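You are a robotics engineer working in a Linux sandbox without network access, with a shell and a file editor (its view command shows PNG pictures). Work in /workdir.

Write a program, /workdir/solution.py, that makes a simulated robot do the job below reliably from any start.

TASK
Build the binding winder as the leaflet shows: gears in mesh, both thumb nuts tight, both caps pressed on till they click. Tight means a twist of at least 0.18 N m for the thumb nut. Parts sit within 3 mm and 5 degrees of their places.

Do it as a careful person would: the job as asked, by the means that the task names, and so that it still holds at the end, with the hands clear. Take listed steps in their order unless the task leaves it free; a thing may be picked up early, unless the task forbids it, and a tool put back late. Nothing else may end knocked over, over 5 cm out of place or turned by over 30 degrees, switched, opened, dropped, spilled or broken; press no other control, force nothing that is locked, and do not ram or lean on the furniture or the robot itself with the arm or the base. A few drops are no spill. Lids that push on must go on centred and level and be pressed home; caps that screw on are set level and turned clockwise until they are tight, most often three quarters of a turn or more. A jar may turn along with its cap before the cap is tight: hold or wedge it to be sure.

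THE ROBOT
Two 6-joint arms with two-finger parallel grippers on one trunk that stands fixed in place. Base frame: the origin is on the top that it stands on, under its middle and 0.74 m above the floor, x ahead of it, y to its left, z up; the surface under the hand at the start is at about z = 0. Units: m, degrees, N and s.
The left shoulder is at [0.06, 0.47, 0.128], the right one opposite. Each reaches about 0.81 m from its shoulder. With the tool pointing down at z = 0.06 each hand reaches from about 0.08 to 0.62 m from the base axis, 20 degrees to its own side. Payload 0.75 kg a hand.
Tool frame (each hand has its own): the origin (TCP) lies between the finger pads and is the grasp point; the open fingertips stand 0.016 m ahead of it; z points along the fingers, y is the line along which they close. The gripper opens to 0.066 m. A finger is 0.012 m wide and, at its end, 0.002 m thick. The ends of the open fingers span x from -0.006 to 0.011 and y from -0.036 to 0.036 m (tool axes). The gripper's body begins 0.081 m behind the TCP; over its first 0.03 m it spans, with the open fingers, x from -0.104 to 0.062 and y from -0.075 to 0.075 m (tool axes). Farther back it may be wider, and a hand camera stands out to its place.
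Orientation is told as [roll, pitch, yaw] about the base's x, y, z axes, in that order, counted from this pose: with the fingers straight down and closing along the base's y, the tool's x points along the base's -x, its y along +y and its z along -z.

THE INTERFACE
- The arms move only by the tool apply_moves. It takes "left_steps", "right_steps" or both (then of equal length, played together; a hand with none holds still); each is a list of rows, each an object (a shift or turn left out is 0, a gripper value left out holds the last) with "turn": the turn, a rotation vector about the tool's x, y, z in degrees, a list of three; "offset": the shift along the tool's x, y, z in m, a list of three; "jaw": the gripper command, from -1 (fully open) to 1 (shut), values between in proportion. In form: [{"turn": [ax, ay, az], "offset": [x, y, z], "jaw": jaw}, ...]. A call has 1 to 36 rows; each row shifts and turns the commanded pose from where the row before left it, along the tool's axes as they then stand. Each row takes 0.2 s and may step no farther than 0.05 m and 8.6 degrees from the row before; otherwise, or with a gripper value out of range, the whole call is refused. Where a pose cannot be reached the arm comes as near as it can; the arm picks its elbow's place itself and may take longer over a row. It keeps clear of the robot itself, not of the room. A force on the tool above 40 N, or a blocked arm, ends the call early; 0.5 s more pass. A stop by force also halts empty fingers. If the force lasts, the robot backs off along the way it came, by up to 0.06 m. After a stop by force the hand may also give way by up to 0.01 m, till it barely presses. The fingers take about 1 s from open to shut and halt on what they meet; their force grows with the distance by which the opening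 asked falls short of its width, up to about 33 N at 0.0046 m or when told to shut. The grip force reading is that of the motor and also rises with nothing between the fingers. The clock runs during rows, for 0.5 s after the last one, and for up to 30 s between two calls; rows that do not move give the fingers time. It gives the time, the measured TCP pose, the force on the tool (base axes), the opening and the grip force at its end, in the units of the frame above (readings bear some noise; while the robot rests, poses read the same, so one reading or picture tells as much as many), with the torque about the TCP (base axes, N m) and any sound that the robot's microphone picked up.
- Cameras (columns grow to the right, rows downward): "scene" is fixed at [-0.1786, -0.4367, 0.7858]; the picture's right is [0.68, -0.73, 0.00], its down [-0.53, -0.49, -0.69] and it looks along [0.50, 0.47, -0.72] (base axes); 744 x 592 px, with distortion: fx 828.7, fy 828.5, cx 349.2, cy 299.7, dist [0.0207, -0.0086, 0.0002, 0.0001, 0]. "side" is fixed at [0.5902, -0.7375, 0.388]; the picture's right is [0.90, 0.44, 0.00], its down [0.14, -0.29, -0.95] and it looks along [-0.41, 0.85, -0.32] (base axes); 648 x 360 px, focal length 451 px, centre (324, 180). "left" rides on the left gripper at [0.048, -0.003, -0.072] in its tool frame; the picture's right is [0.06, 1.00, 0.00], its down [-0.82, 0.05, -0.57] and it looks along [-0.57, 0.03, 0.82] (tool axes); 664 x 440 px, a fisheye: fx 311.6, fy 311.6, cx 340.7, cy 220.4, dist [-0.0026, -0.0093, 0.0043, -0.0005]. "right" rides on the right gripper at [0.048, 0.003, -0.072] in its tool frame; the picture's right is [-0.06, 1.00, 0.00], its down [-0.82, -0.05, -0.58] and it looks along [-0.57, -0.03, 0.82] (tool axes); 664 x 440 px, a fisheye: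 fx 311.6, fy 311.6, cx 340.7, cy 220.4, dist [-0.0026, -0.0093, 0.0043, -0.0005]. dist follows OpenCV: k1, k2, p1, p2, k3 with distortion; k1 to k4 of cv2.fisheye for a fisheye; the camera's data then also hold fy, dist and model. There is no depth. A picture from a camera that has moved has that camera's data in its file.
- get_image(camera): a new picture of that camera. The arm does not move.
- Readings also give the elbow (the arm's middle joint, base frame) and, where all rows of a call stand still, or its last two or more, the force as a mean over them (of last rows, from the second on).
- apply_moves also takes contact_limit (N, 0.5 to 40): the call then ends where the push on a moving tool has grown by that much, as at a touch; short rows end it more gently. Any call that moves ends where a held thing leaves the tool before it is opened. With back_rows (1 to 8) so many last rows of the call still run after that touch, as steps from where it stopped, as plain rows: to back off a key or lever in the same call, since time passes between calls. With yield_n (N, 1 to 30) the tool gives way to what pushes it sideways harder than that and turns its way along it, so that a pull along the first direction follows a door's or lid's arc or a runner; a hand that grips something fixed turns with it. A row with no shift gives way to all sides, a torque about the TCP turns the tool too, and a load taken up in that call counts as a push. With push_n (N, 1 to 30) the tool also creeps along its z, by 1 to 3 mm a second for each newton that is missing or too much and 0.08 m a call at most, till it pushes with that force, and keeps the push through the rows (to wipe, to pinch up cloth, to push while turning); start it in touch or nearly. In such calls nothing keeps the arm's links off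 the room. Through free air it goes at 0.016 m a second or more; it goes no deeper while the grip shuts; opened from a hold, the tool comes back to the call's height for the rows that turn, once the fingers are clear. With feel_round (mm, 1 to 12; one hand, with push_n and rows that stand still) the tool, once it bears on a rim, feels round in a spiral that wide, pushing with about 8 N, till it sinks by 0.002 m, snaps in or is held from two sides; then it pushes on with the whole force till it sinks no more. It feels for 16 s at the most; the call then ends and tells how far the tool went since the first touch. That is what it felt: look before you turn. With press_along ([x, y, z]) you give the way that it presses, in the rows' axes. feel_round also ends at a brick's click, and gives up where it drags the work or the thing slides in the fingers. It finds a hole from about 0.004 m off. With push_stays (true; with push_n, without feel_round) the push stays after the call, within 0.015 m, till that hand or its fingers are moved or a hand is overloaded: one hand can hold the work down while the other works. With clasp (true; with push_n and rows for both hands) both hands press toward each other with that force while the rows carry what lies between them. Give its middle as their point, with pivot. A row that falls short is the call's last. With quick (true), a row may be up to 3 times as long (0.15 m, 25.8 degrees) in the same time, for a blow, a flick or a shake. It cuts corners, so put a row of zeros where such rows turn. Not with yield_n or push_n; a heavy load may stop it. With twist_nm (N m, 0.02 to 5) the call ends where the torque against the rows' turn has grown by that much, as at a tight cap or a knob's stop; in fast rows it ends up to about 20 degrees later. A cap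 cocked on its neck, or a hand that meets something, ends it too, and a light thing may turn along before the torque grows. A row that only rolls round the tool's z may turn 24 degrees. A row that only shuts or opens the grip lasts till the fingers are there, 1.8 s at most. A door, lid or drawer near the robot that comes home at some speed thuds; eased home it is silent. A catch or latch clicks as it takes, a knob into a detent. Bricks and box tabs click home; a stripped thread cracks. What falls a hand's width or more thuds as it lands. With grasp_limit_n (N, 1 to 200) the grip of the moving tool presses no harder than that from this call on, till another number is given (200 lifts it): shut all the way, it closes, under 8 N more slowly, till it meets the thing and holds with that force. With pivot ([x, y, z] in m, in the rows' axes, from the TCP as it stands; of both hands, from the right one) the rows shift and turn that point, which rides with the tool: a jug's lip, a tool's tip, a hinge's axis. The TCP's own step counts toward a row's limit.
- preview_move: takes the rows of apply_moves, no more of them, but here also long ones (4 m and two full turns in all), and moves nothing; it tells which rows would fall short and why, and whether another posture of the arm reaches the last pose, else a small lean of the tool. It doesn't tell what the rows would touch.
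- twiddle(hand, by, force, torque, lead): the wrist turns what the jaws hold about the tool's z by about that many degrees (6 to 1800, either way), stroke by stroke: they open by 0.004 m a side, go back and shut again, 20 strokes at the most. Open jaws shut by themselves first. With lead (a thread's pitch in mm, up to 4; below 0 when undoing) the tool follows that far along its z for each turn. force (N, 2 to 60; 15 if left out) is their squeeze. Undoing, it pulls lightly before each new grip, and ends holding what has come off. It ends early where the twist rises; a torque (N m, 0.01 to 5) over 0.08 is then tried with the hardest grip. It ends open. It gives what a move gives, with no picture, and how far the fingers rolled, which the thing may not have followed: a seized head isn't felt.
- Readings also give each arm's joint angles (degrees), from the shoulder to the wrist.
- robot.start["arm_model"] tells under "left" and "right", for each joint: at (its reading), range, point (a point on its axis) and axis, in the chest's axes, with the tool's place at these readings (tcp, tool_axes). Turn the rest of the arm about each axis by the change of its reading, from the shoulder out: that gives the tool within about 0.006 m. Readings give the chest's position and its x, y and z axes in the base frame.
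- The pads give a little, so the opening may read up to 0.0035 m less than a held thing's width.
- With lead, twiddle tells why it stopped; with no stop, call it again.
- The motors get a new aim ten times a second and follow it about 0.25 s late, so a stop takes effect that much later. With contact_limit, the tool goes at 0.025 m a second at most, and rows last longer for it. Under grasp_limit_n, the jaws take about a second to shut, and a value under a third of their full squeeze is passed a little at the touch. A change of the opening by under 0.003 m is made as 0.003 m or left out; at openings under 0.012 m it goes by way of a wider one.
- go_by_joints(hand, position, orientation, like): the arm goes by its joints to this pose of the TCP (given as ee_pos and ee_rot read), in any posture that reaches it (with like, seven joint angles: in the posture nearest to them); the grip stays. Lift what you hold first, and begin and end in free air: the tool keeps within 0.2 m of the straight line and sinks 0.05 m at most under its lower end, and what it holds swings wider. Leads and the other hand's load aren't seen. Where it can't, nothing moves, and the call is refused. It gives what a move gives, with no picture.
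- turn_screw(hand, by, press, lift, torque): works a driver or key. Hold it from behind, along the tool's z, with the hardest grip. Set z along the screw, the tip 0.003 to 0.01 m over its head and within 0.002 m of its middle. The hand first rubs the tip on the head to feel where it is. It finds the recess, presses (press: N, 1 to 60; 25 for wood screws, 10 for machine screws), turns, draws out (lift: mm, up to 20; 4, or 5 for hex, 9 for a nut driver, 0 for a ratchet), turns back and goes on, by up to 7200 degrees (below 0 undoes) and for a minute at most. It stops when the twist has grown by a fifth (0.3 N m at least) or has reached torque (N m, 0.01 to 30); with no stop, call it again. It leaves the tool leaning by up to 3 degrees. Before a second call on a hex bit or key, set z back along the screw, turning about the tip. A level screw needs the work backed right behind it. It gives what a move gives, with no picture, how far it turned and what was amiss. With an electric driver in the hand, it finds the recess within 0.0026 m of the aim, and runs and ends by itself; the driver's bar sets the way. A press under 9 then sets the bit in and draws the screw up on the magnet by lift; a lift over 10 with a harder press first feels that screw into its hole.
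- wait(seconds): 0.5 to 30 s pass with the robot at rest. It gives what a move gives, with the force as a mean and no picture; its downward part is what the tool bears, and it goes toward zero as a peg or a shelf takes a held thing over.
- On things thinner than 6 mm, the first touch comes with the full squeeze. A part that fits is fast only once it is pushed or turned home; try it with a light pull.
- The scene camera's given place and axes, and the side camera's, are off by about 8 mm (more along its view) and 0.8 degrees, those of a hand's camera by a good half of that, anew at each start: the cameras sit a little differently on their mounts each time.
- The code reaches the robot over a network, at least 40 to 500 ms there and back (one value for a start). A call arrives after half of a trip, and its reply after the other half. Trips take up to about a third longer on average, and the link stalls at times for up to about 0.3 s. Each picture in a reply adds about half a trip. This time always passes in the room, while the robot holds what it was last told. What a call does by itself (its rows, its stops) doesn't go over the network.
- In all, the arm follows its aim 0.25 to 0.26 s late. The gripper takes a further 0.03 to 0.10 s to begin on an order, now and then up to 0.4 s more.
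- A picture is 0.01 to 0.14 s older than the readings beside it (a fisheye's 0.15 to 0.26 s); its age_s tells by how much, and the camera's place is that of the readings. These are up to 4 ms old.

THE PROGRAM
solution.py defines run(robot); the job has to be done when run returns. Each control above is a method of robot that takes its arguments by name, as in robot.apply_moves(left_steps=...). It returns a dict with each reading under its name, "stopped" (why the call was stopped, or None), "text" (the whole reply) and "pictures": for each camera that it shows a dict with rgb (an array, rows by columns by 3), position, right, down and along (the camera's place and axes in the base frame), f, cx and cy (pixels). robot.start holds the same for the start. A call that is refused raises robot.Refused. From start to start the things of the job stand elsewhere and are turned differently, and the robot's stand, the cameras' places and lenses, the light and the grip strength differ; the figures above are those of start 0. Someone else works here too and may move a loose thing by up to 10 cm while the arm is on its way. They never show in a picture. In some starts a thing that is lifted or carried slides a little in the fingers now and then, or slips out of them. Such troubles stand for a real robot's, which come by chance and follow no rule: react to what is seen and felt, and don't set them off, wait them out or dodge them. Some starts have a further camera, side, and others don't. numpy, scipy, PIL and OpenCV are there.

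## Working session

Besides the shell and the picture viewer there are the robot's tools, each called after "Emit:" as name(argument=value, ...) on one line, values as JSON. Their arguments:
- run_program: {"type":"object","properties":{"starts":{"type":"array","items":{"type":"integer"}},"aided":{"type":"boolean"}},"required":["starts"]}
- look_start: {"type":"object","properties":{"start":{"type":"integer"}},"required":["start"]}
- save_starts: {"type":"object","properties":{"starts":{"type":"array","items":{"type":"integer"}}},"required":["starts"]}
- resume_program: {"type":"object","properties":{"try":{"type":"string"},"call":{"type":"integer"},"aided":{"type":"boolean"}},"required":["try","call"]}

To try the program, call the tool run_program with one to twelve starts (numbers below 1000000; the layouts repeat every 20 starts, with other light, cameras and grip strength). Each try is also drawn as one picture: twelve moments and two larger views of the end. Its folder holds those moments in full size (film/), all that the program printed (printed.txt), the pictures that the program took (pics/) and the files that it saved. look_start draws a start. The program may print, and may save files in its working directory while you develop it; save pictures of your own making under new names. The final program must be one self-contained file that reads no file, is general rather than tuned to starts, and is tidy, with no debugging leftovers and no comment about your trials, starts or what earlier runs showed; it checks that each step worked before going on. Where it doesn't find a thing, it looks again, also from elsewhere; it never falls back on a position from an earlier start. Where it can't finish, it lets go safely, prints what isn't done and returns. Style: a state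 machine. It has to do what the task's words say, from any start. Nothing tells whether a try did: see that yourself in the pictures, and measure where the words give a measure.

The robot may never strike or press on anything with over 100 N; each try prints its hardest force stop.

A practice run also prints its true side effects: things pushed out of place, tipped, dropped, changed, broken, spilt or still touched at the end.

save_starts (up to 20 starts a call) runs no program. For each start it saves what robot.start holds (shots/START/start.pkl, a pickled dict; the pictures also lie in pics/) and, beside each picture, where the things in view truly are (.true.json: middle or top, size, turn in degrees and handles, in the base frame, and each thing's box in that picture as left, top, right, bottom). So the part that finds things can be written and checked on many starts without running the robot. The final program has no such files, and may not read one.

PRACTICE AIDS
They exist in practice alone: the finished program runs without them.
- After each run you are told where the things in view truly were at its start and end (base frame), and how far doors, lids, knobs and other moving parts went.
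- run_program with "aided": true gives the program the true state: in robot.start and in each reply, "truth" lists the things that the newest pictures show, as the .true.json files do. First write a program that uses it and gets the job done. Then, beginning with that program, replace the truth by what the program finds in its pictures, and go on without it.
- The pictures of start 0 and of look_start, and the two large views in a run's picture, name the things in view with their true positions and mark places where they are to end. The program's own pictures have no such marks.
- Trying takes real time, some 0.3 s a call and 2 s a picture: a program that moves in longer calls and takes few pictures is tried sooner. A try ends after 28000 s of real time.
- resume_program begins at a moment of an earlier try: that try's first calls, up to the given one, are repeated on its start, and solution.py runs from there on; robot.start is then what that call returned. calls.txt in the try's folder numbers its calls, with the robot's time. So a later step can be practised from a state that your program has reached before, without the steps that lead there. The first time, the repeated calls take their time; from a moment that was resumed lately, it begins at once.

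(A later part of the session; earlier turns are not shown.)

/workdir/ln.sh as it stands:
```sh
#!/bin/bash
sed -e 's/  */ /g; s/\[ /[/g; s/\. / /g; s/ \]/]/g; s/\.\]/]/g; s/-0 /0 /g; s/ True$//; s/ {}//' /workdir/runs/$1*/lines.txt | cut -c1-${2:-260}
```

Emit:
run_program(starts=[50,48,46,47,49,51,53,54,55,56,57,58], aided=true)

```text
start 50: the program ran to its end; ended at 978 s after 528 calls; force stops 0; side effects: none; picture: runs/017_start50/film.png
truly, at the start (base frame, m): large gear middle [0.158, 0.079, 0.033], turned -8.0 degrees; small gear middle [0.222, -0.045, 0.043], turned -165.0 degrees; middle gear middle [0.275, 0.299, 0.023], turned 73.0 degrees; bridge plate middle [0.445, 0.1, 0.028], turned -90.0 degrees; crank middle [0.404, -0.26, 0.032], turned -1.0 degrees; binding reel middle [0.432, 0.358, 0.024], turned 101.0 degrees; thumb nut middle [0.336, 0.324, 0.02], turned -17.0 degrees; thumb nut middle [0.381, -0.026, 0.02], turned 0.0 degrees; crank cap middle [0.499, -0.021, 0.019], turned 155.0 degrees; reel cap middle [0.455, 0.273, 0.019], turned -171.0 degrees; winder base middle [0.305, 0.1, 0.041], turned -90.0 degrees; grey project board middle [0.35, 0.1, 0.012], turned -90.0 degrees; winder leaflet middle [0.628, 0.111, 0.133], turned -89.0 degrees; turned star flag middle [0.395, -0.344, 0.001], its own corners [[0.422, -0.382, 0.001], [0.42, -0.306, 0.001], [0.322, -0.344, 0.0], [0.322, -0.344, 0.0]], 100% lying open; turned holly flag middle [0.267, -0.346, 0.001], its own corners [[0.291, -0.385, 0.001], [0.294, -0.31, 0.001], [0.193, -0.343, 0.0], [0.193, -0.343, 0.0]], 100% lying open
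truly, at the end (base frame, m): large gear middle [0.305, 0.048, 0.056], turned -90.0 degrees; small gear middle [0.305, 0.151, 0.061], turned -150.0 degrees; middle gear middle [0.305, 0.108, 0.041], turned 44.0 degrees; bridge plate middle [0.304, 0.101, 0.056], turned -90.0 degrees; crank middle [0.304, 0.027, 0.081], turned -90.0 degrees; binding reel middle [0.305, 0.151, 0.073], turned 31.0 degrees; thumb nut middle [0.305, 0.225, 0.068], turned -66.0 degrees; thumb nut middle [0.305, -0.025, 0.068], turned -5.0 degrees; crank cap middle [0.305, 0.048, 0.082], turned 170.0 degrees; reel cap middle [0.305, 0.151, 0.092], turned 159.0 degrees; turned star flag middle [0.395, -0.344, 0.001], its own corners [[0.422, -0.382, 0.001], [0.42, -0.306, 0.001], [0.322, -0.344, 0.0], [0.322, -0.344, 0.0]], 100% lying open; turned deer flag middle [0.394, -0.455, 0.001], its own corners [[0.42, -0.493, 0.001], [0.42, -0.417, 0.001], [0.32, -0.455, 0.001], [0.32, -0.455, 0.001]], 100% lying open; turned holly flag middle [0.267, -0.346, 0.001], its own corners [[0.291, -0.385, 0.001], [0.294, -0.31, 0.001], [0.193, -0.343, 0.0], [0.193, -0.343, 0.0]], 100% lying open; turned forest flag middle [0.259, -0.471, 0.001], its own corners [[0.272, -0.515, 0.001], [0.295, -0.443, 0.001], [0.189, -0.45, 0.0], [0.189, -0.45, 0.0]], 100% lying open; winder base middle [0.305, 0.1, 0.041], turned -90.0 degrees; grey project board middle [0.35, 0.1, 0.012], turned -90.0 degrees
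The winder is built.
calls {'apply_moves': (420, 2773), 'get_image': (106, 357), 'wait': (2, 4)} cpu 40

start 48: the program ran to its end; ended at 1014 s after 548 calls; force stops 0; side effects: none; picture: runs/017_start48/film.png
truly, at the start (base frame, m): large gear middle [0.26, -0.212, 0.038], turned 20.0 degrees; small gear middle [0.161, 0.146, 0.031], turned 139.0 degrees; middle gear middle [0.196, 0.35, 0.023], turned 165.0 degrees; bridge plate middle [0.445, 0.05, 0.028], turned -90.0 degrees; crank middle [0.463, -0.238, 0.032], turned -84.0 degrees; binding reel middle [0.43, 0.332, 0.024], turned 93.0 degrees; thumb nut middle [0.38, 0.224, 0.02], turned 6.0 degrees; thumb nut middle [0.495, -0.123, 0.02], turned 43.0 degrees; crank cap middle [0.498, 0.026, 0.019], turned 71.0 degrees; reel cap middle [0.453, 0.249, 0.019], turned -115.0 degrees; winder base middle [0.305, 0.05, 0.041], turned -90.0 degrees; grey project board middle [0.35, 0.05, 0.012], turned -90.0 degrees; winder leaflet middle [0.625, 0.032, 0.133], turned -90.0 degrees; turned star flag middle [0.395, -0.394, 0.001], its own corners [[0.422, -0.432, 0.001], [0.421, -0.356, 0.001], [0.322, -0.394, 0.0], [0.322, -0.394, 0.0]], 100% lying open; turned holly flag middle [0.267, -0.396, 0.001], its own corners [[0.291, -0.435, 0.001], [0.294, -0.36, 0.001], [0.194, -0.393, 0.0], [0.194, -0.393, 0.0]], 100% lying open
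truly, at the end (base frame, m): large gear middle [0.305, -0.002, 0.056], turned 1.0 degrees; small gear middle [0.304, 0.101, 0.061], turned 150.0 degrees; middle gear middle [0.305, 0.058, 0.041], turned 135.0 degrees; bridge plate middle [0.304, 0.051, 0.056], turned -90.0 degrees; crank middle [0.305, -0.023, 0.081], turned -89.0 degrees; binding reel middle [0.304, 0.102, 0.073], turned 60.0 degrees; thumb nut middle [0.304, 0.175, 0.068], turned -40.0 degrees; thumb nut middle [0.305, -0.075, 0.068], turned 40.0 degrees; crank cap middle [0.305, -0.002, 0.082], turned 53.0 degrees; reel cap middle [0.304, 0.101, 0.092], turned -141.0 degrees; turned star flag middle [0.395, -0.394, 0.001], its own corners [[0.422, -0.432, 0.001], [0.421, -0.356, 0.001], [0.322, -0.394, 0.0], [0.322, -0.394, 0.0]], 100% lying open; turned holly flag middle [0.267, -0.396, 0.001], its own corners [[0.291, -0.435, 0.001], [0.294, -0.36, 0.001], [0.194, -0.393, 0.0], [0.194, -0.393, 0.0]], 100% lying open; turned deer flag middle [0.394, -0.505, 0.001], its own corners [[0.42, -0.543, 0.001], [0.42, -0.467, 0.001], [0.32, -0.505, 0.001], [0.32, -0.505, 0.001]], 100% lying open; turned forest flag middle [0.259, -0.521, 0.001], its own corners [[0.272, -0.564, 0.001], [0.296, -0.493, 0.001], [0.189, -0.499, 0.0], [0.189, -0.499, 0.0]], 100% lying open; winder base middle [0.305, 0.05, 0.041], turned -90.0 degrees; grey project board middle [0.35, 0.05, 0.012], turned -90.0 degrees
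mount: the left hand was stopped: stopped in row 20 (left hand): the held thing left the tool; the commanded pose is now the measured one
The winder is built.
calls {'apply_moves': (433, 2741), 'get_image': (111, 379), 'wait': (4, 10)} cpu 50

start 46: the program ran to its end; ended at 1906 s after 660 calls; force stops 0; side effects: none; picture: runs/017_start46/film.png
truly, at the start (base frame, m): large gear middle [0.158, -0.085, 0.033], turned 108.0 degrees; small gear middle [0.302, 0.386, 0.043], turned 117.0 degrees; middle gear middle [0.151, 0.142, 0.011], turned -105.0 degrees; bridge plate middle [0.445, 0.05, 0.028], turned -90.0 degrees; crank middle [0.412, -0.197, 0.032], turned -143.0 degrees; binding reel middle [0.406, 0.282, 0.024], turned 115.0 degrees; thumb nut middle [0.322, 0.226, 0.02], turned 0.0 degrees; thumb nut middle [0.39, -0.125, 0.02], turned -155.0 degrees; crank cap middle [0.384, -0.068, 0.019], turned 62.0 degrees; reel cap middle [0.39, 0.071, 0.019], turned -109.0 degrees; winder base middle [0.305, 0.05, 0.041], turned -90.0 degrees; grey project board middle [0.35, 0.05, 0.012], turned -90.0 degrees; winder leaflet middle [0.627, 0.032, 0.133], turned -89.0 degrees; turned holly flag middle [0.267, -0.396, 0.001], its own corners [[0.291, -0.435, 0.001], [0.294, -0.36, 0.001], [0.194, -0.393, 0.0], [0.194, -0.393, 0.0]], 100% lying open; turned star flag middle [0.395, -0.394, 0.001], its own corners [[0.422, -0.432, 0.001], [0.421, -0.356, 0.001], [0.322, -0.394, 0.0], [0.322, -0.394, 0.0]], 100% lying open
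truly, at the end (base frame, m): large gear middle [0.305, -0.003, 0.056], turned 0.0 degrees; small gear middle [0.306, 0.101, 0.061], turned 90.0 degrees; middle gear middle [0.306, 0.058, 0.041], turned -91.0 degrees; bridge plate middle [0.306, 0.049, 0.056], turned -90.0 degrees; crank middle [0.486, -0.187, 0.023], turned -139.0 degrees; binding reel middle [0.305, 0.101, 0.073], turned 90.0 degrees; thumb nut middle [0.306, 0.174, 0.068], turned -3.0 degrees; thumb nut middle [0.305, -0.076, 0.068], turned 176.0 degrees; crank cap middle [0.384, -0.068, 0.019], turned 62.0 degrees; reel cap middle [0.39, 0.071, 0.019], turned -109.0 degrees; turned star flag middle [0.395, -0.394, 0.001], its own corners [[0.422, -0.432, 0.001], [0.421, -0.356, 0.001], [0.322, -0.394, 0.0], [0.322, -0.394, 0.0]], 100% lying open; turned holly flag middle [0.267, -0.396, 0.001], its own corners [[0.291, -0.435, 0.001], [0.294, -0.36, 0.001], [0.194, -0.393, 0.0], [0.194, -0.393, 0.0]], 100% lying open; turned deer flag middle [0.394, -0.505, 0.001], its own corners [[0.42, -0.543, 0.001], [0.42, -0.467, 0.001], [0.32, -0.505, 0.001], [0.32, -0.505, 0.001]], 100% lying open; turned forest flag middle [0.259, -0.521, 0.001], its own corners [[0.272, -0.564, 0.001], [0.296, -0.493, 0.001], [0.189, -0.499, 0.0], [0.189, -0.499, 0.0]], 100% lying open; grey project board middle [0.35, 0.05, 0.012], turned -90.0 degrees; winder base middle [0.306, 0.049, 0.041], turned -90.0 degrees
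pick: the small gear is not where it was
mount: the right hand was stopped: stopped in row 10 (right hand): the held thing left the tool; the commanded pose is now the measured one
search: the crank was not found
search: the crank was not found
CRASH olution.py", line 811, in play
    reply = self.robot.apply_moves(**{f"{self.side}_steps": rows[first:first + 36]}, **limits)
  File "solution.py", line 2193, in g
    if r.get('clock',0)>1900: raise Exception('TOO LONG')
                              ^^^^^^^^^^^^^^^^^^^^^^^^^^^
Exception: TOO LONG

calls {'apply_moves': (463, 3416), 'get_image': (189, 550), 'wait': (8, 17)} cpu 507

start 47: the program ran to its end; ended at 1067 s after 502 calls; force stops 0; side effects: none; picture: runs/017_start47/film.png
truly, at the start (base frame, m): large gear middle [0.247, -0.201, 0.038], turned -49.0 degrees; small gear middle [0.215, 0.125, 0.043], turned 144.0 degrees; middle gear middle [0.167, 0.285, 0.017], turned -22.0 degrees; bridge plate middle [0.445, 0.05, 0.028], turned -90.0 degrees; crank middle [0.349, -0.279, 0.032], turned -57.0 degrees; binding reel middle [0.369, 0.279, 0.024], turned 104.0 degrees; thumb nut middle [0.394, 0.002, 0.02], turned 173.0 degrees; thumb nut middle [0.471, -0.161, 0.02], turned -21.0 degrees; crank cap middle [0.408, -0.168, 0.019], turned -22.0 degrees; reel cap middle [0.386, 0.142, 0.019], turned 1.0 degrees; winder base middle [0.305, 0.05, 0.041], turned -90.0 degrees; grey project board middle [0.35, 0.05, 0.012], turned -90.0 degrees; turned star flag middle [0.395, -0.394, 0.001], its own corners [[0.422, -0.432, 0.001], [0.42, -0.356, 0.001], [0.322, -0.394, 0.0], [0.322, -0.394, 0.0]], 100% lying open; turned holly flag middle [0.267, -0.396, 0.001], its own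 corners [[0.291, -0.435, 0.001], [0.294, -0.36, 0.001], [0.193, -0.393, 0.0], [0.193, -0.393, 0.0]], 100% lying open; winder leaflet middle [0.625, 0.05, 0.133], turned -90.0 degrees; turned deer flag middle [0.394, -0.505, 0.001], its own corners [[0.42, -0.543, 0.001], [0.42, -0.467, 0.001], [0.32, -0.505, 0.001], [0.32, -0.505, 0.001]], 100% lying open
truly, at the end (base frame, m): large gear middle [0.306, -0.002, 0.056], turned 0.0 degrees; small gear middle [0.305, 0.101, 0.061], turned 154.0 degrees; middle gear middle [0.305, 0.059, 0.041], turned -23.0 degrees; bridge plate middle [0.305, 0.049, 0.056], turned -90.0 degrees; crank middle [0.306, -0.023, 0.081], turned -90.0 degrees; binding reel middle [0.306, 0.1, 0.073], turned 64.0 degrees; thumb nut middle [0.305, 0.175, 0.068], turned 159.0 degrees; thumb nut middle [0.305, -0.075, 0.068], turned -26.0 degrees; crank cap middle [0.306, -0.002, 0.082], turned -8.0 degrees; reel cap middle [0.305, 0.101, 0.092], turned -39.0 degrees; turned star flag middle [0.395, -0.394, 0.001], its own corners [[0.422, -0.432, 0.001], [0.42, -0.356, 0.001], [0.322, -0.394, 0.0], [0.322, -0.394, 0.0]], 100% lying open; turned holly flag middle [0.267, -0.396, 0.001], its own corners [[0.291, -0.435, 0.001], [0.294, -0.36, 0.001], [0.193, -0.393, 0.0], [0.193, -0.393, 0.0]], 100% lying open; turned deer flag middle [0.394, -0.505, 0.001], its own corners [[0.42, -0.543, 0.001], [0.42, -0.467, 0.001], [0.32, -0.505, 0.001], [0.32, -0.505, 0.001]], 100% lying open; turned forest flag middle [0.259, -0.521, 0.001], its own corners [[0.272, -0.565, 0.001], [0.295, -0.493, 0.001], [0.189, -0.5, 0.0], [0.189, -0.5, 0.0]], 100% lying open; winder base middle [0.305, 0.05, 0.041], turned -90.0 degrees; grey project board middle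 [0.35, 0.05, 0.012], turned -90.0 degrees
The winder is built.
calls {'apply_moves': (397, 3067), 'get_image': (103, 375), 'wait': (2, 4)} cpu 41

start 49: the program ran to its end; ended at 1902 s after 863 calls; force stops 0; side effects: none; picture: runs/017_start49/film.png
truly, at the start (base frame, m): large gear middle [0.154, -0.124, 0.032], turned -10.0 degrees; small gear middle [0.193, 0.398, 0.043], turned -30.0 degrees; middle gear middle [0.309, 0.353, 0.023], turned -37.0 degrees; bridge plate middle [0.445, 0.05, 0.028], turned -90.0 degrees; crank middle [0.466, -0.301, 0.032], turned 102.0 degrees; binding reel middle [0.472, 0.329, 0.024], turned 97.0 degrees; thumb nut middle [0.397, 0.204, 0.02], turned 14.0 degrees; thumb nut middle [0.384, -0.077, 0.02], turned 142.0 degrees; crank cap middle [0.399, 0.061, 0.019], turned 68.0 degrees; reel cap middle [0.353, 0.258, 0.019], turned -55.0 degrees; winder base middle [0.305, 0.05, 0.041], turned -90.0 degrees; grey project board middle [0.35, 0.05, 0.012], turned -90.0 degrees; winder leaflet middle [0.625, 0.05, 0.133], turned -90.0 degrees; turned star flag middle [0.395, -0.394, 0.001], its own corners [[0.422, -0.432, 0.001], [0.42, -0.356, 0.001], [0.322, -0.394, 0.0], [0.322, -0.394, 0.0]], 100% lying open; turned holly flag middle [0.267, -0.396, 0.001], its own corners [[0.291, -0.435, 0.001], [0.294, -0.36, 0.001], [0.193, -0.393, 0.0], [0.193, -0.393, 0.0]], 100% lying open
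truly, at the end (base frame, m): large gear middle [0.305, -0.001, 0.056], turned -95.0 degrees; small gear middle [0.305, 0.101, 0.061], turned -63.0 degrees; middle gear middle [0.305, 0.059, 0.041], turned -63.0 degrees; bridge plate middle [0.304, 0.051, 0.056], turned -90.0 degrees; crank middle [0.4, -0.147, 0.032], turned -119.0 degrees; binding reel middle [0.304, 0.102, 0.073], turned 27.0 degrees; thumb nut middle [0.305, 0.175, 0.068], turned -35.0 degrees; thumb nut middle [0.305, -0.075, 0.068], turned 155.0 degrees; crank cap middle [0.399, 0.061, 0.019], turned 68.0 degrees; reel cap middle [0.353, 0.258, 0.019], turned -55.0 degrees; grey project board middle [0.35, 0.05, 0.012], turned -90.0 degrees; winder base middle [0.305, 0.05, 0.041], turned -90.0 degrees; winder leaflet middle [0.625, 0.05, 0.133], turned -90.0 degrees; turned star flag middle [0.395, -0.394, 0.001], its own corners [[0.422, -0.432, 0.001], [0.42, -0.356, 0.001], [0.322, -0.394, 0.0], [0.322, -0.394, 0.0]], 100% lying open; turned holly flag middle [0.267, -0.396, 0.001], its own corners [[0.291, -0.435, 0.001], [0.294, -0.36, 0.001], [0.193, -0.393, 0.0], [0.193, -0.393, 0.0]], 100% lying open; turned deer flag middle [0.394, -0.505, 0.001], its own corners [[0.42, -0.543, 0.001], [0.42, -0.467, 0.001], [0.32, -0.505, 0.001], [0.32, -0.505, 0.001]], 100% lying open
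mount: the crank does not slip onto its place
mount: the crank does not slip onto its place
mount: the crank does not slip onto its place
mount: the crank does not slip onto its place
CRASH olution.py", line 811, in play
    reply = self.robot.apply_moves(**{f"{self.side}_steps": rows[first:first + 36]}, **limits)
  File "solution.py", line 2193, in g
    if r.get('clock',0)>1900: raise Exception('TOO LONG')
                              ^^^^^^^^^^^^^^^^^^^^^^^^^^^
Exception: TOO LONG

calls {'apply_moves': (715, 4122), 'get_image': (140, 463), 'wait': (8, 32)} cpu 86

start 51: the program ran to its end; ended at 1209 s after 566 calls; force stops 0; side effects: none; picture: runs/017_start51/film.png
truly, at the start (base frame, m): large gear middle [0.3, -0.235, 0.038], turned -40.0 degrees; small gear middle [0.202, 0.084, 0.043], turned 32.0 degrees; middle gear middle [0.227, 0.424, 0.023], turned -62.0 degrees; bridge plate middle [0.445, 0.05, 0.028], turned -90.0 degrees; crank middle [0.422, -0.308, 0.032], turned 8.0 degrees; binding reel middle [0.466, 0.369, 0.024], turned -174.0 degrees; thumb nut middle [0.35, 0.255, 0.02], turned -90.0 degrees; thumb nut middle [0.441, -0.155, 0.02], turned -105.0 degrees; crank cap middle [0.482, -0.155, 0.019], turned -90.0 degrees; reel cap middle [0.444, 0.249, 0.019], turned 59.0 degrees; winder base middle [0.305, 0.05, 0.041], turned -90.0 degrees; grey project board middle [0.35, 0.05, 0.012], turned -90.0 degrees; winder leaflet middle [0.629, 0.045, 0.133], turned -91.0 degrees; turned star flag middle [0.395, -0.394, 0.001], its own corners [[0.422, -0.432, 0.001], [0.421, -0.356, 0.001], [0.322, -0.394, 0.0], [0.322, -0.394, 0.0]], 100% lying open; turned holly flag middle [0.267, -0.396, 0.001], its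 own corners [[0.291, -0.435, 0.001], [0.294, -0.36, 0.001], [0.194, -0.393, 0.0], [0.194, -0.393, 0.0]], 100% lying open
truly, at the end (base frame, m): large gear middle [0.304, -0.004, 0.056], turned 0.0 degrees; small gear middle [0.304, 0.1, 0.061], turned 58.0 degrees; middle gear middle [0.304, 0.057, 0.041], turned -110.0 degrees; bridge plate middle [0.304, 0.048, 0.056], turned -90.0 degrees; crank middle [0.304, -0.025, 0.081], turned -90.0 degrees; binding reel middle [0.304, 0.1, 0.073], turned 148.0 degrees; thumb nut middle [0.304, 0.174, 0.068], turned -141.0 degrees; thumb nut middle [0.305, -0.076, 0.068], turned -91.0 degrees; crank cap middle [0.304, -0.004, 0.082], turned -59.0 degrees; reel cap middle [0.304, 0.1, 0.092], turned 29.0 degrees; turned star flag middle [0.395, -0.394, 0.001], its own corners [[0.422, -0.432, 0.001], [0.421, -0.356, 0.001], [0.322, -0.394, 0.0], [0.322, -0.394, 0.0]], 100% lying open; turned holly flag middle [0.267, -0.396, 0.001], its own corners [[0.291, -0.435, 0.001], [0.294, -0.36, 0.001], [0.194, -0.393, 0.0], [0.194, -0.393, 0.0]], 100% lying open; turned deer flag middle [0.394, -0.505, 0.001], its own corners [[0.42, -0.543, 0.001], [0.42, -0.467, 0.001], [0.32, -0.505, 0.001], [0.32, -0.505, 0.001]], 100% lying open; turned forest flag middle [0.259, -0.521, 0.001], its own corners [[0.272, -0.564, 0.001], [0.296, -0.493, 0.001], [0.189, -0.499, 0.0], [0.189, -0.499, 0.0]], 100% lying open; grey project board middle [0.35, 0.05, 0.012], turned -90.0 degrees; winder base middle [0.304, 0.049, 0.041], turned -90.0 degrees
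The winder is built.
calls {'apply_moves': (454, 3412), 'get_image': (110, 356), 'wait': (2, 4)} cpu 44

start 53: the program ran to its end; ended at 1146 s after 581 calls; force stops 0; side effects: none; picture: runs/017_start53/film.png
truly, at the start (base frame, m): large gear middle [0.222, -0.249, 0.038], turned -92.0 degrees; small gear middle [0.222, 0.005, 0.043], turned 166.0 degrees; middle gear middle [0.196, 0.315, 0.023], turned -153.0 degrees; bridge plate middle [0.445, 0.05, 0.028], turned -90.0 degrees; crank middle [0.384, -0.172, 0.032], turned -77.0 degrees; binding reel middle [0.396, 0.374, 0.024], turned -73.0 degrees; thumb nut middle [0.477, 0.268, 0.02], turned 120.0 degrees; thumb nut middle [0.497, -0.103, 0.02], turned -35.0 degrees; crank cap middle [0.382, -0.076, 0.019], turned -54.0 degrees; reel cap middle [0.425, 0.255, 0.019], turned -90.0 degrees; winder base middle [0.305, 0.05, 0.041], turned -90.0 degrees; grey project board middle [0.35, 0.05, 0.012], turned -90.0 degrees; turned holly flag middle [0.267, -0.396, 0.001], its own corners [[0.291, -0.435, 0.001], [0.294, -0.36, 0.001], [0.194, -0.393, 0.0], [0.194, -0.393, 0.0]], 100% lying open; turned star flag middle [0.395, -0.394, 0.001], its own corners [[0.422, -0.432, 0.001], [0.421, -0.356, 0.001], [0.322, -0.394, 0.0], [0.322, -0.394, 0.0]], 100% lying open; winder leaflet middle [0.629, 0.028, 0.133], turned -89.0 degrees; turned deer flag middle [0.394, -0.505, 0.001], its own corners [[0.42, -0.543, 0.001], [0.42, -0.467, 0.001], [0.32, -0.505, 0.001], [0.32, -0.505, 0.001]], 100% lying open
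truly, at the end (base frame, m): large gear middle [0.305, -0.002, 0.056], turned -89.0 degrees; small gear middle [0.305, 0.101, 0.061], turned -177.0 degrees; middle gear middle [0.305, 0.059, 0.041], turned -160.0 degrees; bridge plate middle [0.305, 0.049, 0.056], turned -90.0 degrees; crank middle [0.305, -0.023, 0.081], turned -90.0 degrees; binding reel middle [0.305, 0.101, 0.073], turned -87.0 degrees; thumb nut middle [0.305, 0.175, 0.068], turned 55.0 degrees; thumb nut middle [0.305, -0.075, 0.068], turned -54.0 degrees; crank cap middle [0.305, -0.002, 0.082], turned -21.0 degrees; reel cap middle [0.305, 0.101, 0.092], turned -116.0 degrees; turned star flag middle [0.395, -0.394, 0.001], its own corners [[0.422, -0.432, 0.001], [0.421, -0.356, 0.001], [0.322, -0.394, 0.0], [0.322, -0.394, 0.0]], 100% lying open; turned holly flag middle [0.267, -0.396, 0.001], its own corners [[0.291, -0.435, 0.001], [0.294, -0.36, 0.001], [0.194, -0.393, 0.0], [0.194, -0.393, 0.0]], 100% lying open; turned deer flag middle [0.394, -0.505, 0.001], its own corners [[0.42, -0.543, 0.001], [0.42, -0.467, 0.001], [0.32, -0.505, 0.001], [0.32, -0.505, 0.001]], 100% lying open; turned forest flag middle [0.259, -0.521, 0.001], its own corners [[0.272, -0.564, 0.001], [0.296, -0.493, 0.001], [0.189, -0.499, 0.0], [0.189, -0.499, 0.0]], 100% lying open; winder base middle [0.305, 0.05, 0.041], turned -90.0 degrees; grey project board middle [0.35, 0.05, 0.012], turned -90.0 degrees
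survey: the board and the base were not seen well enough
The winder is built.
calls {'apply_moves': (461, 2929), 'get_image': (116, 411), 'wait': (4, 7)} cpu 42

start 54: the program ran to its end; ended at 1061 s after 476 calls; force stops 0; side effects: none; picture: runs/017_start54/film.png
truly, at the start (base frame, m): large gear middle [0.241, -0.258, 0.038], turned 1.0 degrees; small gear middle [0.199, 0.13, 0.043], turned -116.0 degrees; middle gear middle [0.154, 0.046, 0.011], turned 137.0 degrees; bridge plate middle [0.445, 0.05, 0.028], turned -90.0 degrees; crank middle [0.412, -0.297, 0.032], turned 55.0 degrees; binding reel middle [0.457, 0.358, 0.024], turned -106.0 degrees; thumb nut middle [0.377, 0.136, 0.02], turned 100.0 degrees; thumb nut middle [0.363, -0.129, 0.02], turned -104.0 degrees; crank cap middle [0.474, -0.131, 0.019], turned -52.0 degrees; reel cap middle [0.461, 0.25, 0.019], turned 171.0 degrees; winder base middle [0.305, 0.05, 0.041], turned -90.0 degrees; grey project board middle [0.35, 0.05, 0.012], turned -90.0 degrees; turned holly flag middle [0.267, -0.396, 0.001], its own corners [[0.291, -0.435, 0.001], [0.294, -0.36, 0.001], [0.193, -0.393, 0.0], [0.193, -0.393, 0.0]], 100% lying open; turned star flag middle [0.395, -0.394, 0.001], its own corners [[0.422, -0.432, 0.001], [0.42, -0.356, 0.001], [0.322, -0.394, 0.0], [0.322, -0.394, 0.0]], 100% lying open; turned deer flag middle [0.394, -0.505, 0.001], its own corners [[0.42, -0.543, 0.001], [0.42, -0.467, 0.001], [0.32, -0.505, 0.001], [0.32, -0.505, 0.001]], 100% lying open; turned forest flag middle [0.259, -0.521, 0.001], its own corners [[0.272, -0.565, 0.001], [0.295, -0.493, 0.001], [0.189, -0.5, 0.0], [0.189, -0.5, 0.0]], 100% lying open
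truly, at the end (base frame, m): large gear middle [0.305, -0.002, 0.056], turned 0.0 degrees; small gear middle [0.305, 0.101, 0.061], turned -121.0 degrees; middle gear middle [0.305, 0.058, 0.041], turned 113.0 degrees; bridge plate middle [0.305, 0.05, 0.056], turned -90.0 degrees; crank middle [0.305, -0.023, 0.081], turned -90.0 degrees; binding reel middle [0.305, 0.101, 0.073], turned -121.0 degrees; thumb nut middle [0.305, 0.175, 0.068], turned 38.0 degrees; thumb nut middle [0.305, -0.075, 0.068], turned -110.0 degrees; crank cap middle [0.305, -0.002, 0.082], turned -37.0 degrees; reel cap middle [0.305, 0.101, 0.092], turned 142.0 degrees; turned star flag middle [0.395, -0.394, 0.001], its own corners [[0.422, -0.432, 0.001], [0.42, -0.356, 0.001], [0.322, -0.394, 0.0], [0.322, -0.394, 0.0]], 100% lying open; turned holly flag middle [0.267, -0.396, 0.001], its own corners [[0.291, -0.435, 0.001], [0.294, -0.36, 0.001], [0.193, -0.393, 0.0], [0.193, -0.393, 0.0]], 100% lying open; turned deer flag middle [0.394, -0.505, 0.001], its own corners [[0.42, -0.543, 0.001], [0.42, -0.467, 0.001], [0.32, -0.505, 0.001], [0.32, -0.505, 0.001]], 100% lying open; turned forest flag middle [0.259, -0.521, 0.001], its own corners [[0.272, -0.565, 0.001], [0.295, -0.493, 0.001], [0.189, -0.5, 0.0], [0.189, -0.5, 0.0]], 100% lying open; grey project board middle [0.35, 0.05, 0.012], turned -90.0 degrees; winder base middle [0.305, 0.05, 0.041], turned -90.0 degrees
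The winder is built.
calls {'apply_moves': (372, 2687), 'get_image': (102, 398), 'wait': (2, 5)} cpu 41

start 55: the program ran to its end; ended at 991 s after 491 calls; force stops 0; side effects: none; picture: runs/017_start55/film.png
truly, at the start (base frame, m): large gear middle [0.216, -0.221, 0.038], turned -106.0 degrees; small gear middle [0.167, 0.038, 0.031], turned 9.0 degrees; middle gear middle [0.253, 0.325, 0.023], turned -166.0 degrees; bridge plate middle [0.445, 0.05, 0.028], turned -90.0 degrees; crank middle [0.401, -0.316, 0.032], turned 93.0 degrees; binding reel middle [0.445, 0.379, 0.024], turned 100.0 degrees; thumb nut middle [0.497, -0.023, 0.02], turned -107.0 degrees; thumb nut middle [0.385, -0.003, 0.02], turned 30.0 degrees; crank cap middle [0.355, -0.119, 0.019], turned -89.0 degrees; reel cap middle [0.386, 0.266, 0.019], turned 19.0 degrees; winder base middle [0.305, 0.05, 0.041], turned -90.0 degrees; grey project board middle [0.35, 0.05, 0.012], turned -90.0 degrees; turned star flag middle [0.395, -0.394, 0.001], its own corners [[0.422, -0.432, 0.001], [0.42, -0.356, 0.001], [0.322, -0.394, 0.0], [0.322, -0.394, 0.0]], 100% lying open; turned holly flag middle [0.267, -0.396, 0.001], its own corners [[0.291, -0.435, 0.001], [0.294, -0.36, 0.001], [0.193, -0.393, 0.0], [0.193, -0.393, 0.0]], 100% lying open; winder leaflet middle [0.625, 0.05, 0.133], turned -90.0 degrees; turned deer flag middle [0.394, -0.505, 0.001], its own corners [[0.42, -0.543, 0.001], [0.42, -0.467, 0.001], [0.32, -0.505, 0.001], [0.32, -0.505, 0.001]], 100% lying open
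truly, at the end (base frame, m): large gear middle [0.305, -0.002, 0.056], turned -90.0 degrees; small gear middle [0.305, 0.101, 0.061], turned 5.0 degrees; middle gear middle [0.305, 0.058, 0.041], turned 178.0 degrees; bridge plate middle [0.305, 0.05, 0.056], turned -90.0 degrees; crank middle [0.306, -0.023, 0.081], turned -89.0 degrees; binding reel middle [0.304, 0.102, 0.073], turned 95.0 degrees; thumb nut middle [0.305, -0.075, 0.068], turned -136.0 degrees; thumb nut middle [0.305, 0.175, 0.068], turned -110.0 degrees; crank cap middle [0.305, -0.002, 0.082], turned -134.0 degrees; reel cap middle [0.305, 0.101, 0.092], turned -11.0 degrees; turned star flag middle [0.395, -0.394, 0.001], its own corners [[0.422, -0.432, 0.001], [0.42, -0.356, 0.001], [0.322, -0.394, 0.0], [0.322, -0.394, 0.0]], 100% lying open; turned holly flag middle [0.267, -0.396, 0.001], its own corners [[0.291, -0.435, 0.001], [0.294, -0.36, 0.001], [0.193, -0.393, 0.0], [0.193, -0.393, 0.0]], 100% lying open; turned deer flag middle [0.394, -0.505, 0.001], its own corners [[0.42, -0.543, 0.001], [0.42, -0.467, 0.001], [0.32, -0.505, 0.001], [0.32, -0.505, 0.001]], 100% lying open; turned forest flag middle [0.259, -0.521, 0.001], its own corners [[0.272, -0.565, 0.001], [0.295, -0.493, 0.001], [0.189, -0.5, 0.0], [0.189, -0.5, 0.0]], 100% lying open; winder base middle [0.305, 0.05, 0.041], turned -90.0 degrees; grey project board middle [0.35, 0.05, 0.012], turned -90.0 degrees
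The winder is built.
calls {'apply_moves': (386, 2589), 'get_image': (103, 364), 'wait': (2, 5)} cpu 40

start 56: the program ran to its end; ended at 979 s after 517 calls; force stops 0; side effects: none; picture: runs/017_start56/film.png
truly, at the start (base frame, m): large gear middle [0.204, -0.062, 0.038], turned -87.0 degrees; small gear middle [0.207, 0.272, 0.043], turned -18.0 degrees; middle gear middle [0.253, 0.37, 0.023], turned -166.0 degrees; bridge plate middle [0.445, 0.05, 0.028], turned -90.0 degrees; crank middle [0.47, -0.297, 0.032], turned -118.0 degrees; binding reel middle [0.5, 0.328, 0.024], turned -121.0 degrees; thumb nut middle [0.377, 0.029, 0.02], turned -176.0 degrees; thumb nut middle [0.391, -0.042, 0.02], turned -44.0 degrees; crank cap middle [0.482, -0.164, 0.019], turned -16.0 degrees; reel cap middle [0.34, 0.234, 0.019], turned -149.0 degrees; winder base middle [0.305, 0.05, 0.041], turned -90.0 degrees; grey project board middle [0.35, 0.05, 0.012], turned -90.0 degrees; winder leaflet middle [0.623, 0.026, 0.133], turned -90.0 degrees; turned star flag middle [0.395, -0.394, 0.001], its own corners [[0.422, -0.432, 0.001], [0.42, -0.356, 0.001], [0.322, -0.394, 0.0], [0.322, -0.394, 0.0]], 100% lying open; turned holly flag middle [0.267, -0.396, 0.001], its own corners [[0.291, -0.435, 0.001], [0.294, -0.36, 0.001], [0.193, -0.393, 0.0], [0.193, -0.393, 0.0]], 100% lying open; turned deer flag middle [0.394, -0.505, 0.001], its own corners [[0.42, -0.543, 0.001], [0.42, -0.467, 0.001], [0.32, -0.505, 0.001], [0.32, -0.505, 0.001]], 100% lying open
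truly, at the end (base frame, m): large gear middle [0.305, -0.002, 0.056], turned -92.0 degrees; small gear middle [0.304, 0.101, 0.061], turned -29.0 degrees; middle gear middle [0.305, 0.058, 0.041], turned 157.0 degrees; bridge plate middle [0.304, 0.05, 0.056], turned -90.0 degrees; crank middle [0.304, -0.023, 0.081], turned -92.0 degrees; binding reel middle [0.304, 0.101, 0.073], turned -117.0 degrees; thumb nut middle [0.305, 0.175, 0.068], turned 122.0 degrees; thumb nut middle [0.304, -0.075, 0.068], turned -73.0 degrees; crank cap middle [0.305, -0.002, 0.082], turned -3.0 degrees; reel cap middle [0.304, 0.101, 0.092], turned -134.0 degrees; turned star flag middle [0.395, -0.394, 0.001], its own corners [[0.422, -0.432, 0.001], [0.42, -0.356, 0.001], [0.322, -0.394, 0.0], [0.322, -0.394, 0.0]], 100% lying open; turned holly flag middle [0.267, -0.396, 0.001], its own corners [[0.291, -0.435, 0.001], [0.294, -0.36, 0.001], [0.193, -0.393, 0.0], [0.193, -0.393, 0.0]], 100% lying open; turned deer flag middle [0.394, -0.505, 0.001], its own corners [[0.42, -0.543, 0.001], [0.42, -0.467, 0.001], [0.32, -0.505, 0.001], [0.32, -0.505, 0.001]], 100% lying open; turned forest flag middle [0.259, -0.521, 0.001], its own corners [[0.272, -0.565, 0.001], [0.295, -0.493, 0.001], [0.189, -0.5, 0.0], [0.189, -0.5, 0.0]], 100% lying open; grey project board middle [0.35, 0.05, 0.012], turned -90.0 degrees; winder base middle [0.305, 0.05, 0.041], turned -90.0 degrees
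The winder is built.
calls {'apply_moves': (412, 2653), 'get_image': (103, 345), 'wait': (2, 4)} cpu 39

start 57: the program ran to its end; ended at 1099 s after 661 calls; force stops 0; side effects: none; picture: runs/017_start57/film.png
truly, at the start (base frame, m): large gear middle [0.175, -0.125, 0.035], turned 33.0 degrees; small gear middle [0.21, 0.237, 0.043], turned 162.0 degrees; middle gear middle [0.226, 0.361, 0.023], turned -13.0 degrees; bridge plate middle [0.445, 0.05, 0.028], turned -90.0 degrees; crank middle [0.346, -0.21, 0.032], turned 7.0 degrees; binding reel middle [0.36, 0.389, 0.024], turned -1.0 degrees; thumb nut middle [0.35, 0.255, 0.02], turned -90.0 degrees; thumb nut middle [0.4, -0.161, 0.02], turned -81.0 degrees; crank cap middle [0.473, -0.119, 0.019], turned -17.0 degrees; reel cap middle [0.434, 0.236, 0.019], turned 36.0 degrees; winder base middle [0.305, 0.05, 0.041], turned -90.0 degrees; grey project board middle [0.35, 0.05, 0.012], turned -90.0 degrees; winder leaflet middle [0.625, 0.05, 0.133], turned -90.0 degrees; turned star flag middle [0.395, -0.394, 0.001], its own corners [[0.422, -0.432, 0.001], [0.421, -0.356, 0.001], [0.322, -0.394, 0.0], [0.322, -0.394, 0.0]], 100% lying open; turned holly flag middle [0.267, -0.396, 0.001], its own corners [[0.291, -0.435, 0.001], [0.294, -0.36, 0.001], [0.194, -0.393, 0.0], [0.194, -0.393, 0.0]], 100% lying open
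truly, at the end (base frame, m): large gear middle [0.305, -0.001, 0.056], turned -2.0 degrees; small gear middle [0.305, 0.101, 0.061], turned 151.0 degrees; middle gear middle [0.305, 0.059, 0.041], turned -44.0 degrees; bridge plate middle [0.304, 0.05, 0.056], turned -90.0 degrees; crank middle [0.305, -0.022, 0.081], turned -91.0 degrees; binding reel middle [0.305, 0.101, 0.073], turned -29.0 degrees; thumb nut middle [0.305, 0.175, 0.068], turned -139.0 degrees; thumb nut middle [0.305, -0.075, 0.068], turned -98.0 degrees; crank cap middle [0.305, -0.001, 0.082], turned -1.0 degrees; reel cap middle [0.305, 0.101, 0.092], turned 21.0 degrees; turned star flag middle [0.395, -0.394, 0.001], its own corners [[0.422, -0.432, 0.001], [0.421, -0.356, 0.001], [0.322, -0.394, 0.0], [0.322, -0.394, 0.0]], 100% lying open; turned holly flag middle [0.267, -0.396, 0.001], its own corners [[0.291, -0.435, 0.001], [0.294, -0.36, 0.001], [0.194, -0.393, 0.0], [0.194, -0.393, 0.0]], 100% lying open; turned deer flag middle [0.394, -0.505, 0.001], its own corners [[0.42, -0.543, 0.001], [0.42, -0.467, 0.001], [0.32, -0.505, 0.001], [0.32, -0.505, 0.001]], 100% lying open; turned forest flag middle [0.259, -0.521, 0.001], its own corners [[0.272, -0.564, 0.001], [0.296, -0.493, 0.001], [0.189, -0.499, 0.0], [0.189, -0.499, 0.0]], 100% lying open; winder base middle [0.305, 0.05, 0.041], turned -90.0 degrees; grey project board middle [0.35, 0.05, 0.012], turned -90.0 degrees
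mount: the crank does not slip onto its place
The winder is built.
calls {'apply_moves': (540, 3058), 'get_image': (117, 365), 'wait': (4, 14)} cpu 47

start 58: the program ran to its end; ended at 1063 s after 483 calls; force stops 0; side effects: none; picture: runs/017_start58/film.png
truly, at the start (base frame, m): large gear middle [0.15, 0.013, 0.026], turned -170.0 degrees; small gear middle [0.205, 0.225, 0.043], turned 41.0 degrees; middle gear middle [0.199, 0.356, 0.023], turned -23.0 degrees; bridge plate middle [0.445, 0.05, 0.028], turned -90.0 degrees; crank middle [0.312, -0.303, 0.032], turned -29.0 degrees; binding reel middle [0.424, 0.338, 0.024], turned -19.0 degrees; thumb nut middle [0.32, 0.26, 0.02], turned 149.0 degrees; thumb nut middle [0.358, -0.156, 0.02], turned -90.0 degrees; crank cap middle [0.471, -0.15, 0.019], turned 130.0 degrees; reel cap middle [0.381, 0.034, 0.019], turned 99.0 degrees; winder base middle [0.305, 0.05, 0.041], turned -90.0 degrees; grey project board middle [0.35, 0.05, 0.012], turned -90.0 degrees; winder leaflet middle [0.63, 0.012, 0.133], turned -89.0 degrees; turned star flag middle [0.395, -0.394, 0.001], its own corners [[0.422, -0.432, 0.001], [0.421, -0.356, 0.001], [0.322, -0.394, 0.0], [0.322, -0.394, 0.0]], 100% lying open; turned holly flag middle [0.267, -0.396, 0.001], its own corners [[0.291, -0.435, 0.001], [0.294, -0.36, 0.001], [0.194, -0.393, 0.0], [0.194, -0.393, 0.0]], 100% lying open
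truly, at the end (base frame, m): large gear middle [0.305, -0.002, 0.056], turned -89.0 degrees; small gear middle [0.305, 0.101, 0.061], turned 31.0 degrees; middle gear middle [0.305, 0.059, 0.041], turned -46.0 degrees; bridge plate middle [0.305, 0.051, 0.056], turned -90.0 degrees; crank middle [0.306, -0.023, 0.081], turned -89.0 degrees; binding reel middle [0.305, 0.101, 0.073], turned -60.0 degrees; thumb nut middle [0.305, 0.175, 0.068], turned 115.0 degrees; thumb nut middle [0.305, -0.075, 0.068], turned -92.0 degrees; crank cap middle [0.305, -0.002, 0.082], turned 160.0 degrees; reel cap middle [0.305, 0.101, 0.092], turned 75.0 degrees; turned star flag middle [0.395, -0.394, 0.001], its own corners [[0.422, -0.432, 0.001], [0.421, -0.356, 0.001], [0.322, -0.394, 0.0], [0.322, -0.394, 0.0]], 100% lying open; turned holly flag middle [0.267, -0.396, 0.001], its own corners [[0.291, -0.435, 0.001], [0.294, -0.36, 0.001], [0.194, -0.393, 0.0], [0.194, -0.393, 0.0]], 100% lying open; turned deer flag middle [0.394, -0.505, 0.001], its own corners [[0.42, -0.543, 0.001], [0.42, -0.467, 0.001], [0.32, -0.505, 0.001], [0.32, -0.505, 0.001]], 100% lying open; turned forest flag middle [0.259, -0.521, 0.001], its own corners [[0.272, -0.564, 0.001], [0.296, -0.493, 0.001], [0.189, -0.499, 0.0], [0.189, -0.499, 0.0]], 100% lying open; winder base middle [0.305, 0.05, 0.041], turned -90.0 degrees; grey project board middle [0.35, 0.05, 0.012], turned -90.0 degrees
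The winder is built.
calls {'apply_moves': (380, 2735), 'get_image': (101, 390), 'wait': (2, 5)} cpu 40
```

```bash
cd /workdir; cp -r src src_run017; for k in 49 57; do echo "#### $k"; ./ln.sh 017_start$k 130 | awk '/== prepare crank/{f=1} f' | grep -v -E "settle|  bear| bear" | head -34; done
```

```text
#### 49
415 == prepare crank 971.2
417 vote large gear [4.1 4 2.9 2.3 2.3 3.1]
417 inspect True -1.1
417 == plan crank 975.6
417 right True lean 0.0 at [467.9 -327.1 12] 0.0 yaw -64.3 103.9
417 == pick crank 975.6
420 follow 0.83 1.0 150 [0 0 -0.1 0.1 0 0.2]
422 follow 0.62 1.0 155 [0 -0.2 0.2 0.2 -0.1 0.7]
425 grip 24.6
427 held 0.63 0.62 p1.0 [-0.2 -0.1 0.3] [0.5 -0.2 0]
427 == mount crank 1002.5
430 held 0.61 0.56 0.50 p1.0 [1.3 0.8 -0.8] [0.3 -0.3 -0.2]
430 vote large gear [0 0 0 1.2 0 0]
432 base 0.71 304 [-0.2 0.7 -0.1]
432 held 0.71 0.64 p1.0 [-0.4 -0.4 0.1] [-0.1 0.1 0]
435 aimed [-0.4 0.2 -0.2 0.3 0.6 16.7]
438 gate 13.8 [-0.8 0.2 -0.2 0.1 0.7 15] MISS
440 base 0.64 301 [-0.1 0.1 0]
440 held 0.69 0.61 p1.0 [0 0 -0] [0 0 -0]
445 aimed [-0.9 -0.8 -0.3 0.2 -0.2 15.3]
448 gate 13.8 [-0.9 -0.7 -0.3 0.4 -0.2 15.2] MISS
450 base 0.73 173 [0.3 -0.5 -0.5]
450 held 0.76 0.68 p1.0 [0 0.2 0.1] [0.1 0 -0]
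454 aimed [0.4 0 0.1 -0.2 -0.1 16.1]
455 gate 13.8 [0.3 0.1 0 -0.6 -0.3 15.1] MISS
457 held 0.73 0.68 p1.0 [0.1 0 -0] [0 0 0]
466 aimed [0.2 0.1 -0.1 -0.6 1.5 18.8]
469 gate 13.8 [-0.1 -0.1 -0.1 -0.7 1.2 14.9] MISS
471 held 0.66 0.65 p1.0 [-0.1 -0.1 -0] [0 0.1 0]
478 aimed [-0.6 0 3.8 0.1 -1.4 15.6]
481 gate 13.8 [-0.6 0 3.8 0.1 -1.6 15.1] MISS
483 held 0.71 0.63 p1.0 [0.4 0.1 -0.1] [-0.1 -0.2 0.1]
485 aimed [0.6 -0.1 -4 0 1.1 17.1]
486 gate 13.8 [0.7 0 -4 -0.5 1 15.9] MISS
#### 57
363 == prepare crank 649.8
365 vote large gear [6.2 3.1 2.8 1.7 2.6 2.6]
365 inspect True -0.6
365 == plan crank 653.0
365 right True lean 0.0 at [325 -218.6 12] 0.0 yaw 156.6 59.4
365 == pick crank 653.0
369 follow 0.88 1.0 151 [0 0.1 0.1 -0.2 -0.2 0.2]
371 follow 0.81 1.0 150 [0 -0.1 -0.1 0 -0.1 0]
373 grip 24.2
375 held 0.76 0.71 p1.0 [0.1 -0.1 -0.3] [-0.6 0.3 0]
375 == mount crank 676.6
378 held 0.75 0.69 p1.0 [-0.2 -4.3 0.6] [-0.4 0.1 0.1]
378 vote large gear [2.5 1.9 3.4 1.4 1.1 2.5]
380 base 0.69 392 [0 0.1 0.6]
380 held 0.78 0.73 p1.0 [-0.3 0.1 0.1] [0 0.1 0]
381 aimed [-0.2 -0.3 -0.3 -0.1 0.1 16.7]
383 gate 13.8 [0 -0.1 -0.3 -1.1 1 15] MISS
385 held 0.82 0.76 p1.0 [0.1 0.1 0.1] [0 -0.1 0]
394 aimed [0.8 0 0.2 0.1 0.6 15.4]
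397 gate 13.8 [0.9 -0.1 0.2 0.2 0.4 15] MISS
399 held 0.78 0.75 p1.0 [-0.1 0 -0] [0 0 0]
411 aimed [0.4 0.5 -0.3 -0.5 1.2 19.5]
412 gate 13.8 [0 0.3 -0.3 -0.7 1.7 15.1] MISS
414 held 0.83 0.79 p1.0 [-0.1 0 -0] [0 0 -0]
424 aimed [-0.4 0.1 0.2 -1.3 1.3 16.1]
425 gate 13.8 [-0.6 0 0.2 -1.5 1.7 14.9] MISS
427 held 0.82 0.77 p1.0 [0.2 0 -0] [0 -0.1 0]
431 aimed [-0.7 -0.3 4.3 0.5 -1 16.8]
434 gate 13.8 [-0.8 -0.4 4.3 0.9 -1.7 14.1] MISS
436 held 0.78 0.73 p1.0 [0.1 -0.1 -0.1] [0 0.1 -0]
447 aimed [1.5 -0.1 -4.4 0.6 0.9 16.2]
450 gate 13.8 [1.6 0 -4.4 0.4 0.6 14.4] MISS
452 held 0.77 0.71 p1.0 [-0.1 0 0] [0 0 -0]
455 aimed [-0.7 0.5 7.8 -1 -0.5 15.4]
```

```bash
cd /workdir; for d in runs/017_*; do echo ${d: -2} "gates $(grep -c 'PASS' $d/lines.txt) miss $(grep -c MISS $d/lines.txt) |" $(awk '/== mount/{n=$4 $5; sub(/[0-9.]+$/,"",n)} /MISS/{c[n]++} END{for(k in c) printf "%s:%d ",k,c[k]}' $d/lines.txt) "|" $(grep -E "slow|final" $d/lines.txt | awk '{printf "%s%s ",($2=="slow"?($6=="True"?"S":"s" int($4)):"f" int($4)),""}') "|" $(grep inspect $d/lines.txt | awk '{printf "%s ",$3}'); done
```

```text
46 gates 9 miss 1 | thumbnut:1 | S f18 S f35 s16 S f25 S f26 | False True
47 gates 12 miss 2 | crankcap:1 thumbnut:1 | S f20 s19 s27 S f29 S f20 | False True
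48 gates 12 miss 5 | reelcap:1 crankcap:3 crank:1 | S f31 s18 S f26 S f27 S f22 | True True
49 gates 9 miss 41 | middlegear:1 crank:40 | S f34 s24 S f28 S f32 S f39 | False True True
50 gates 12 miss 6 | largegear:1 thumbnut:5 | S f30 S f28 S f39 S f38 | True True
51 gates 12 miss 2 | crank:1 thumbnut:1 | S f23 S f10 s20 s21 s15 s13 s12 s14 S f11 S f8 | False True
53 gates 12 miss 6 | thumbnut:6 | S f33 S f37 S f32 S f38 | False True
54 gates 12 miss 2 | middlegear:1 crank:1 | S f20 S f29 S f31 S f28 | True True
55 gates 12 miss 3 | largegear:1 crank:2 | S f36 S f33 S f37 S f39 | True True
56 gates 12 miss 3 | middlegear:1 crankcap:2 | S f36 S f33 S f35 S f39 | True True
57 gates 12 miss 16 | crankcap:6 crank:10 | S f30 S f29 S f28 S f29 | False True
58 gates 12 miss 1 | thumbnut:1 | S f34 S f35 S f41 S f35 | False True
```

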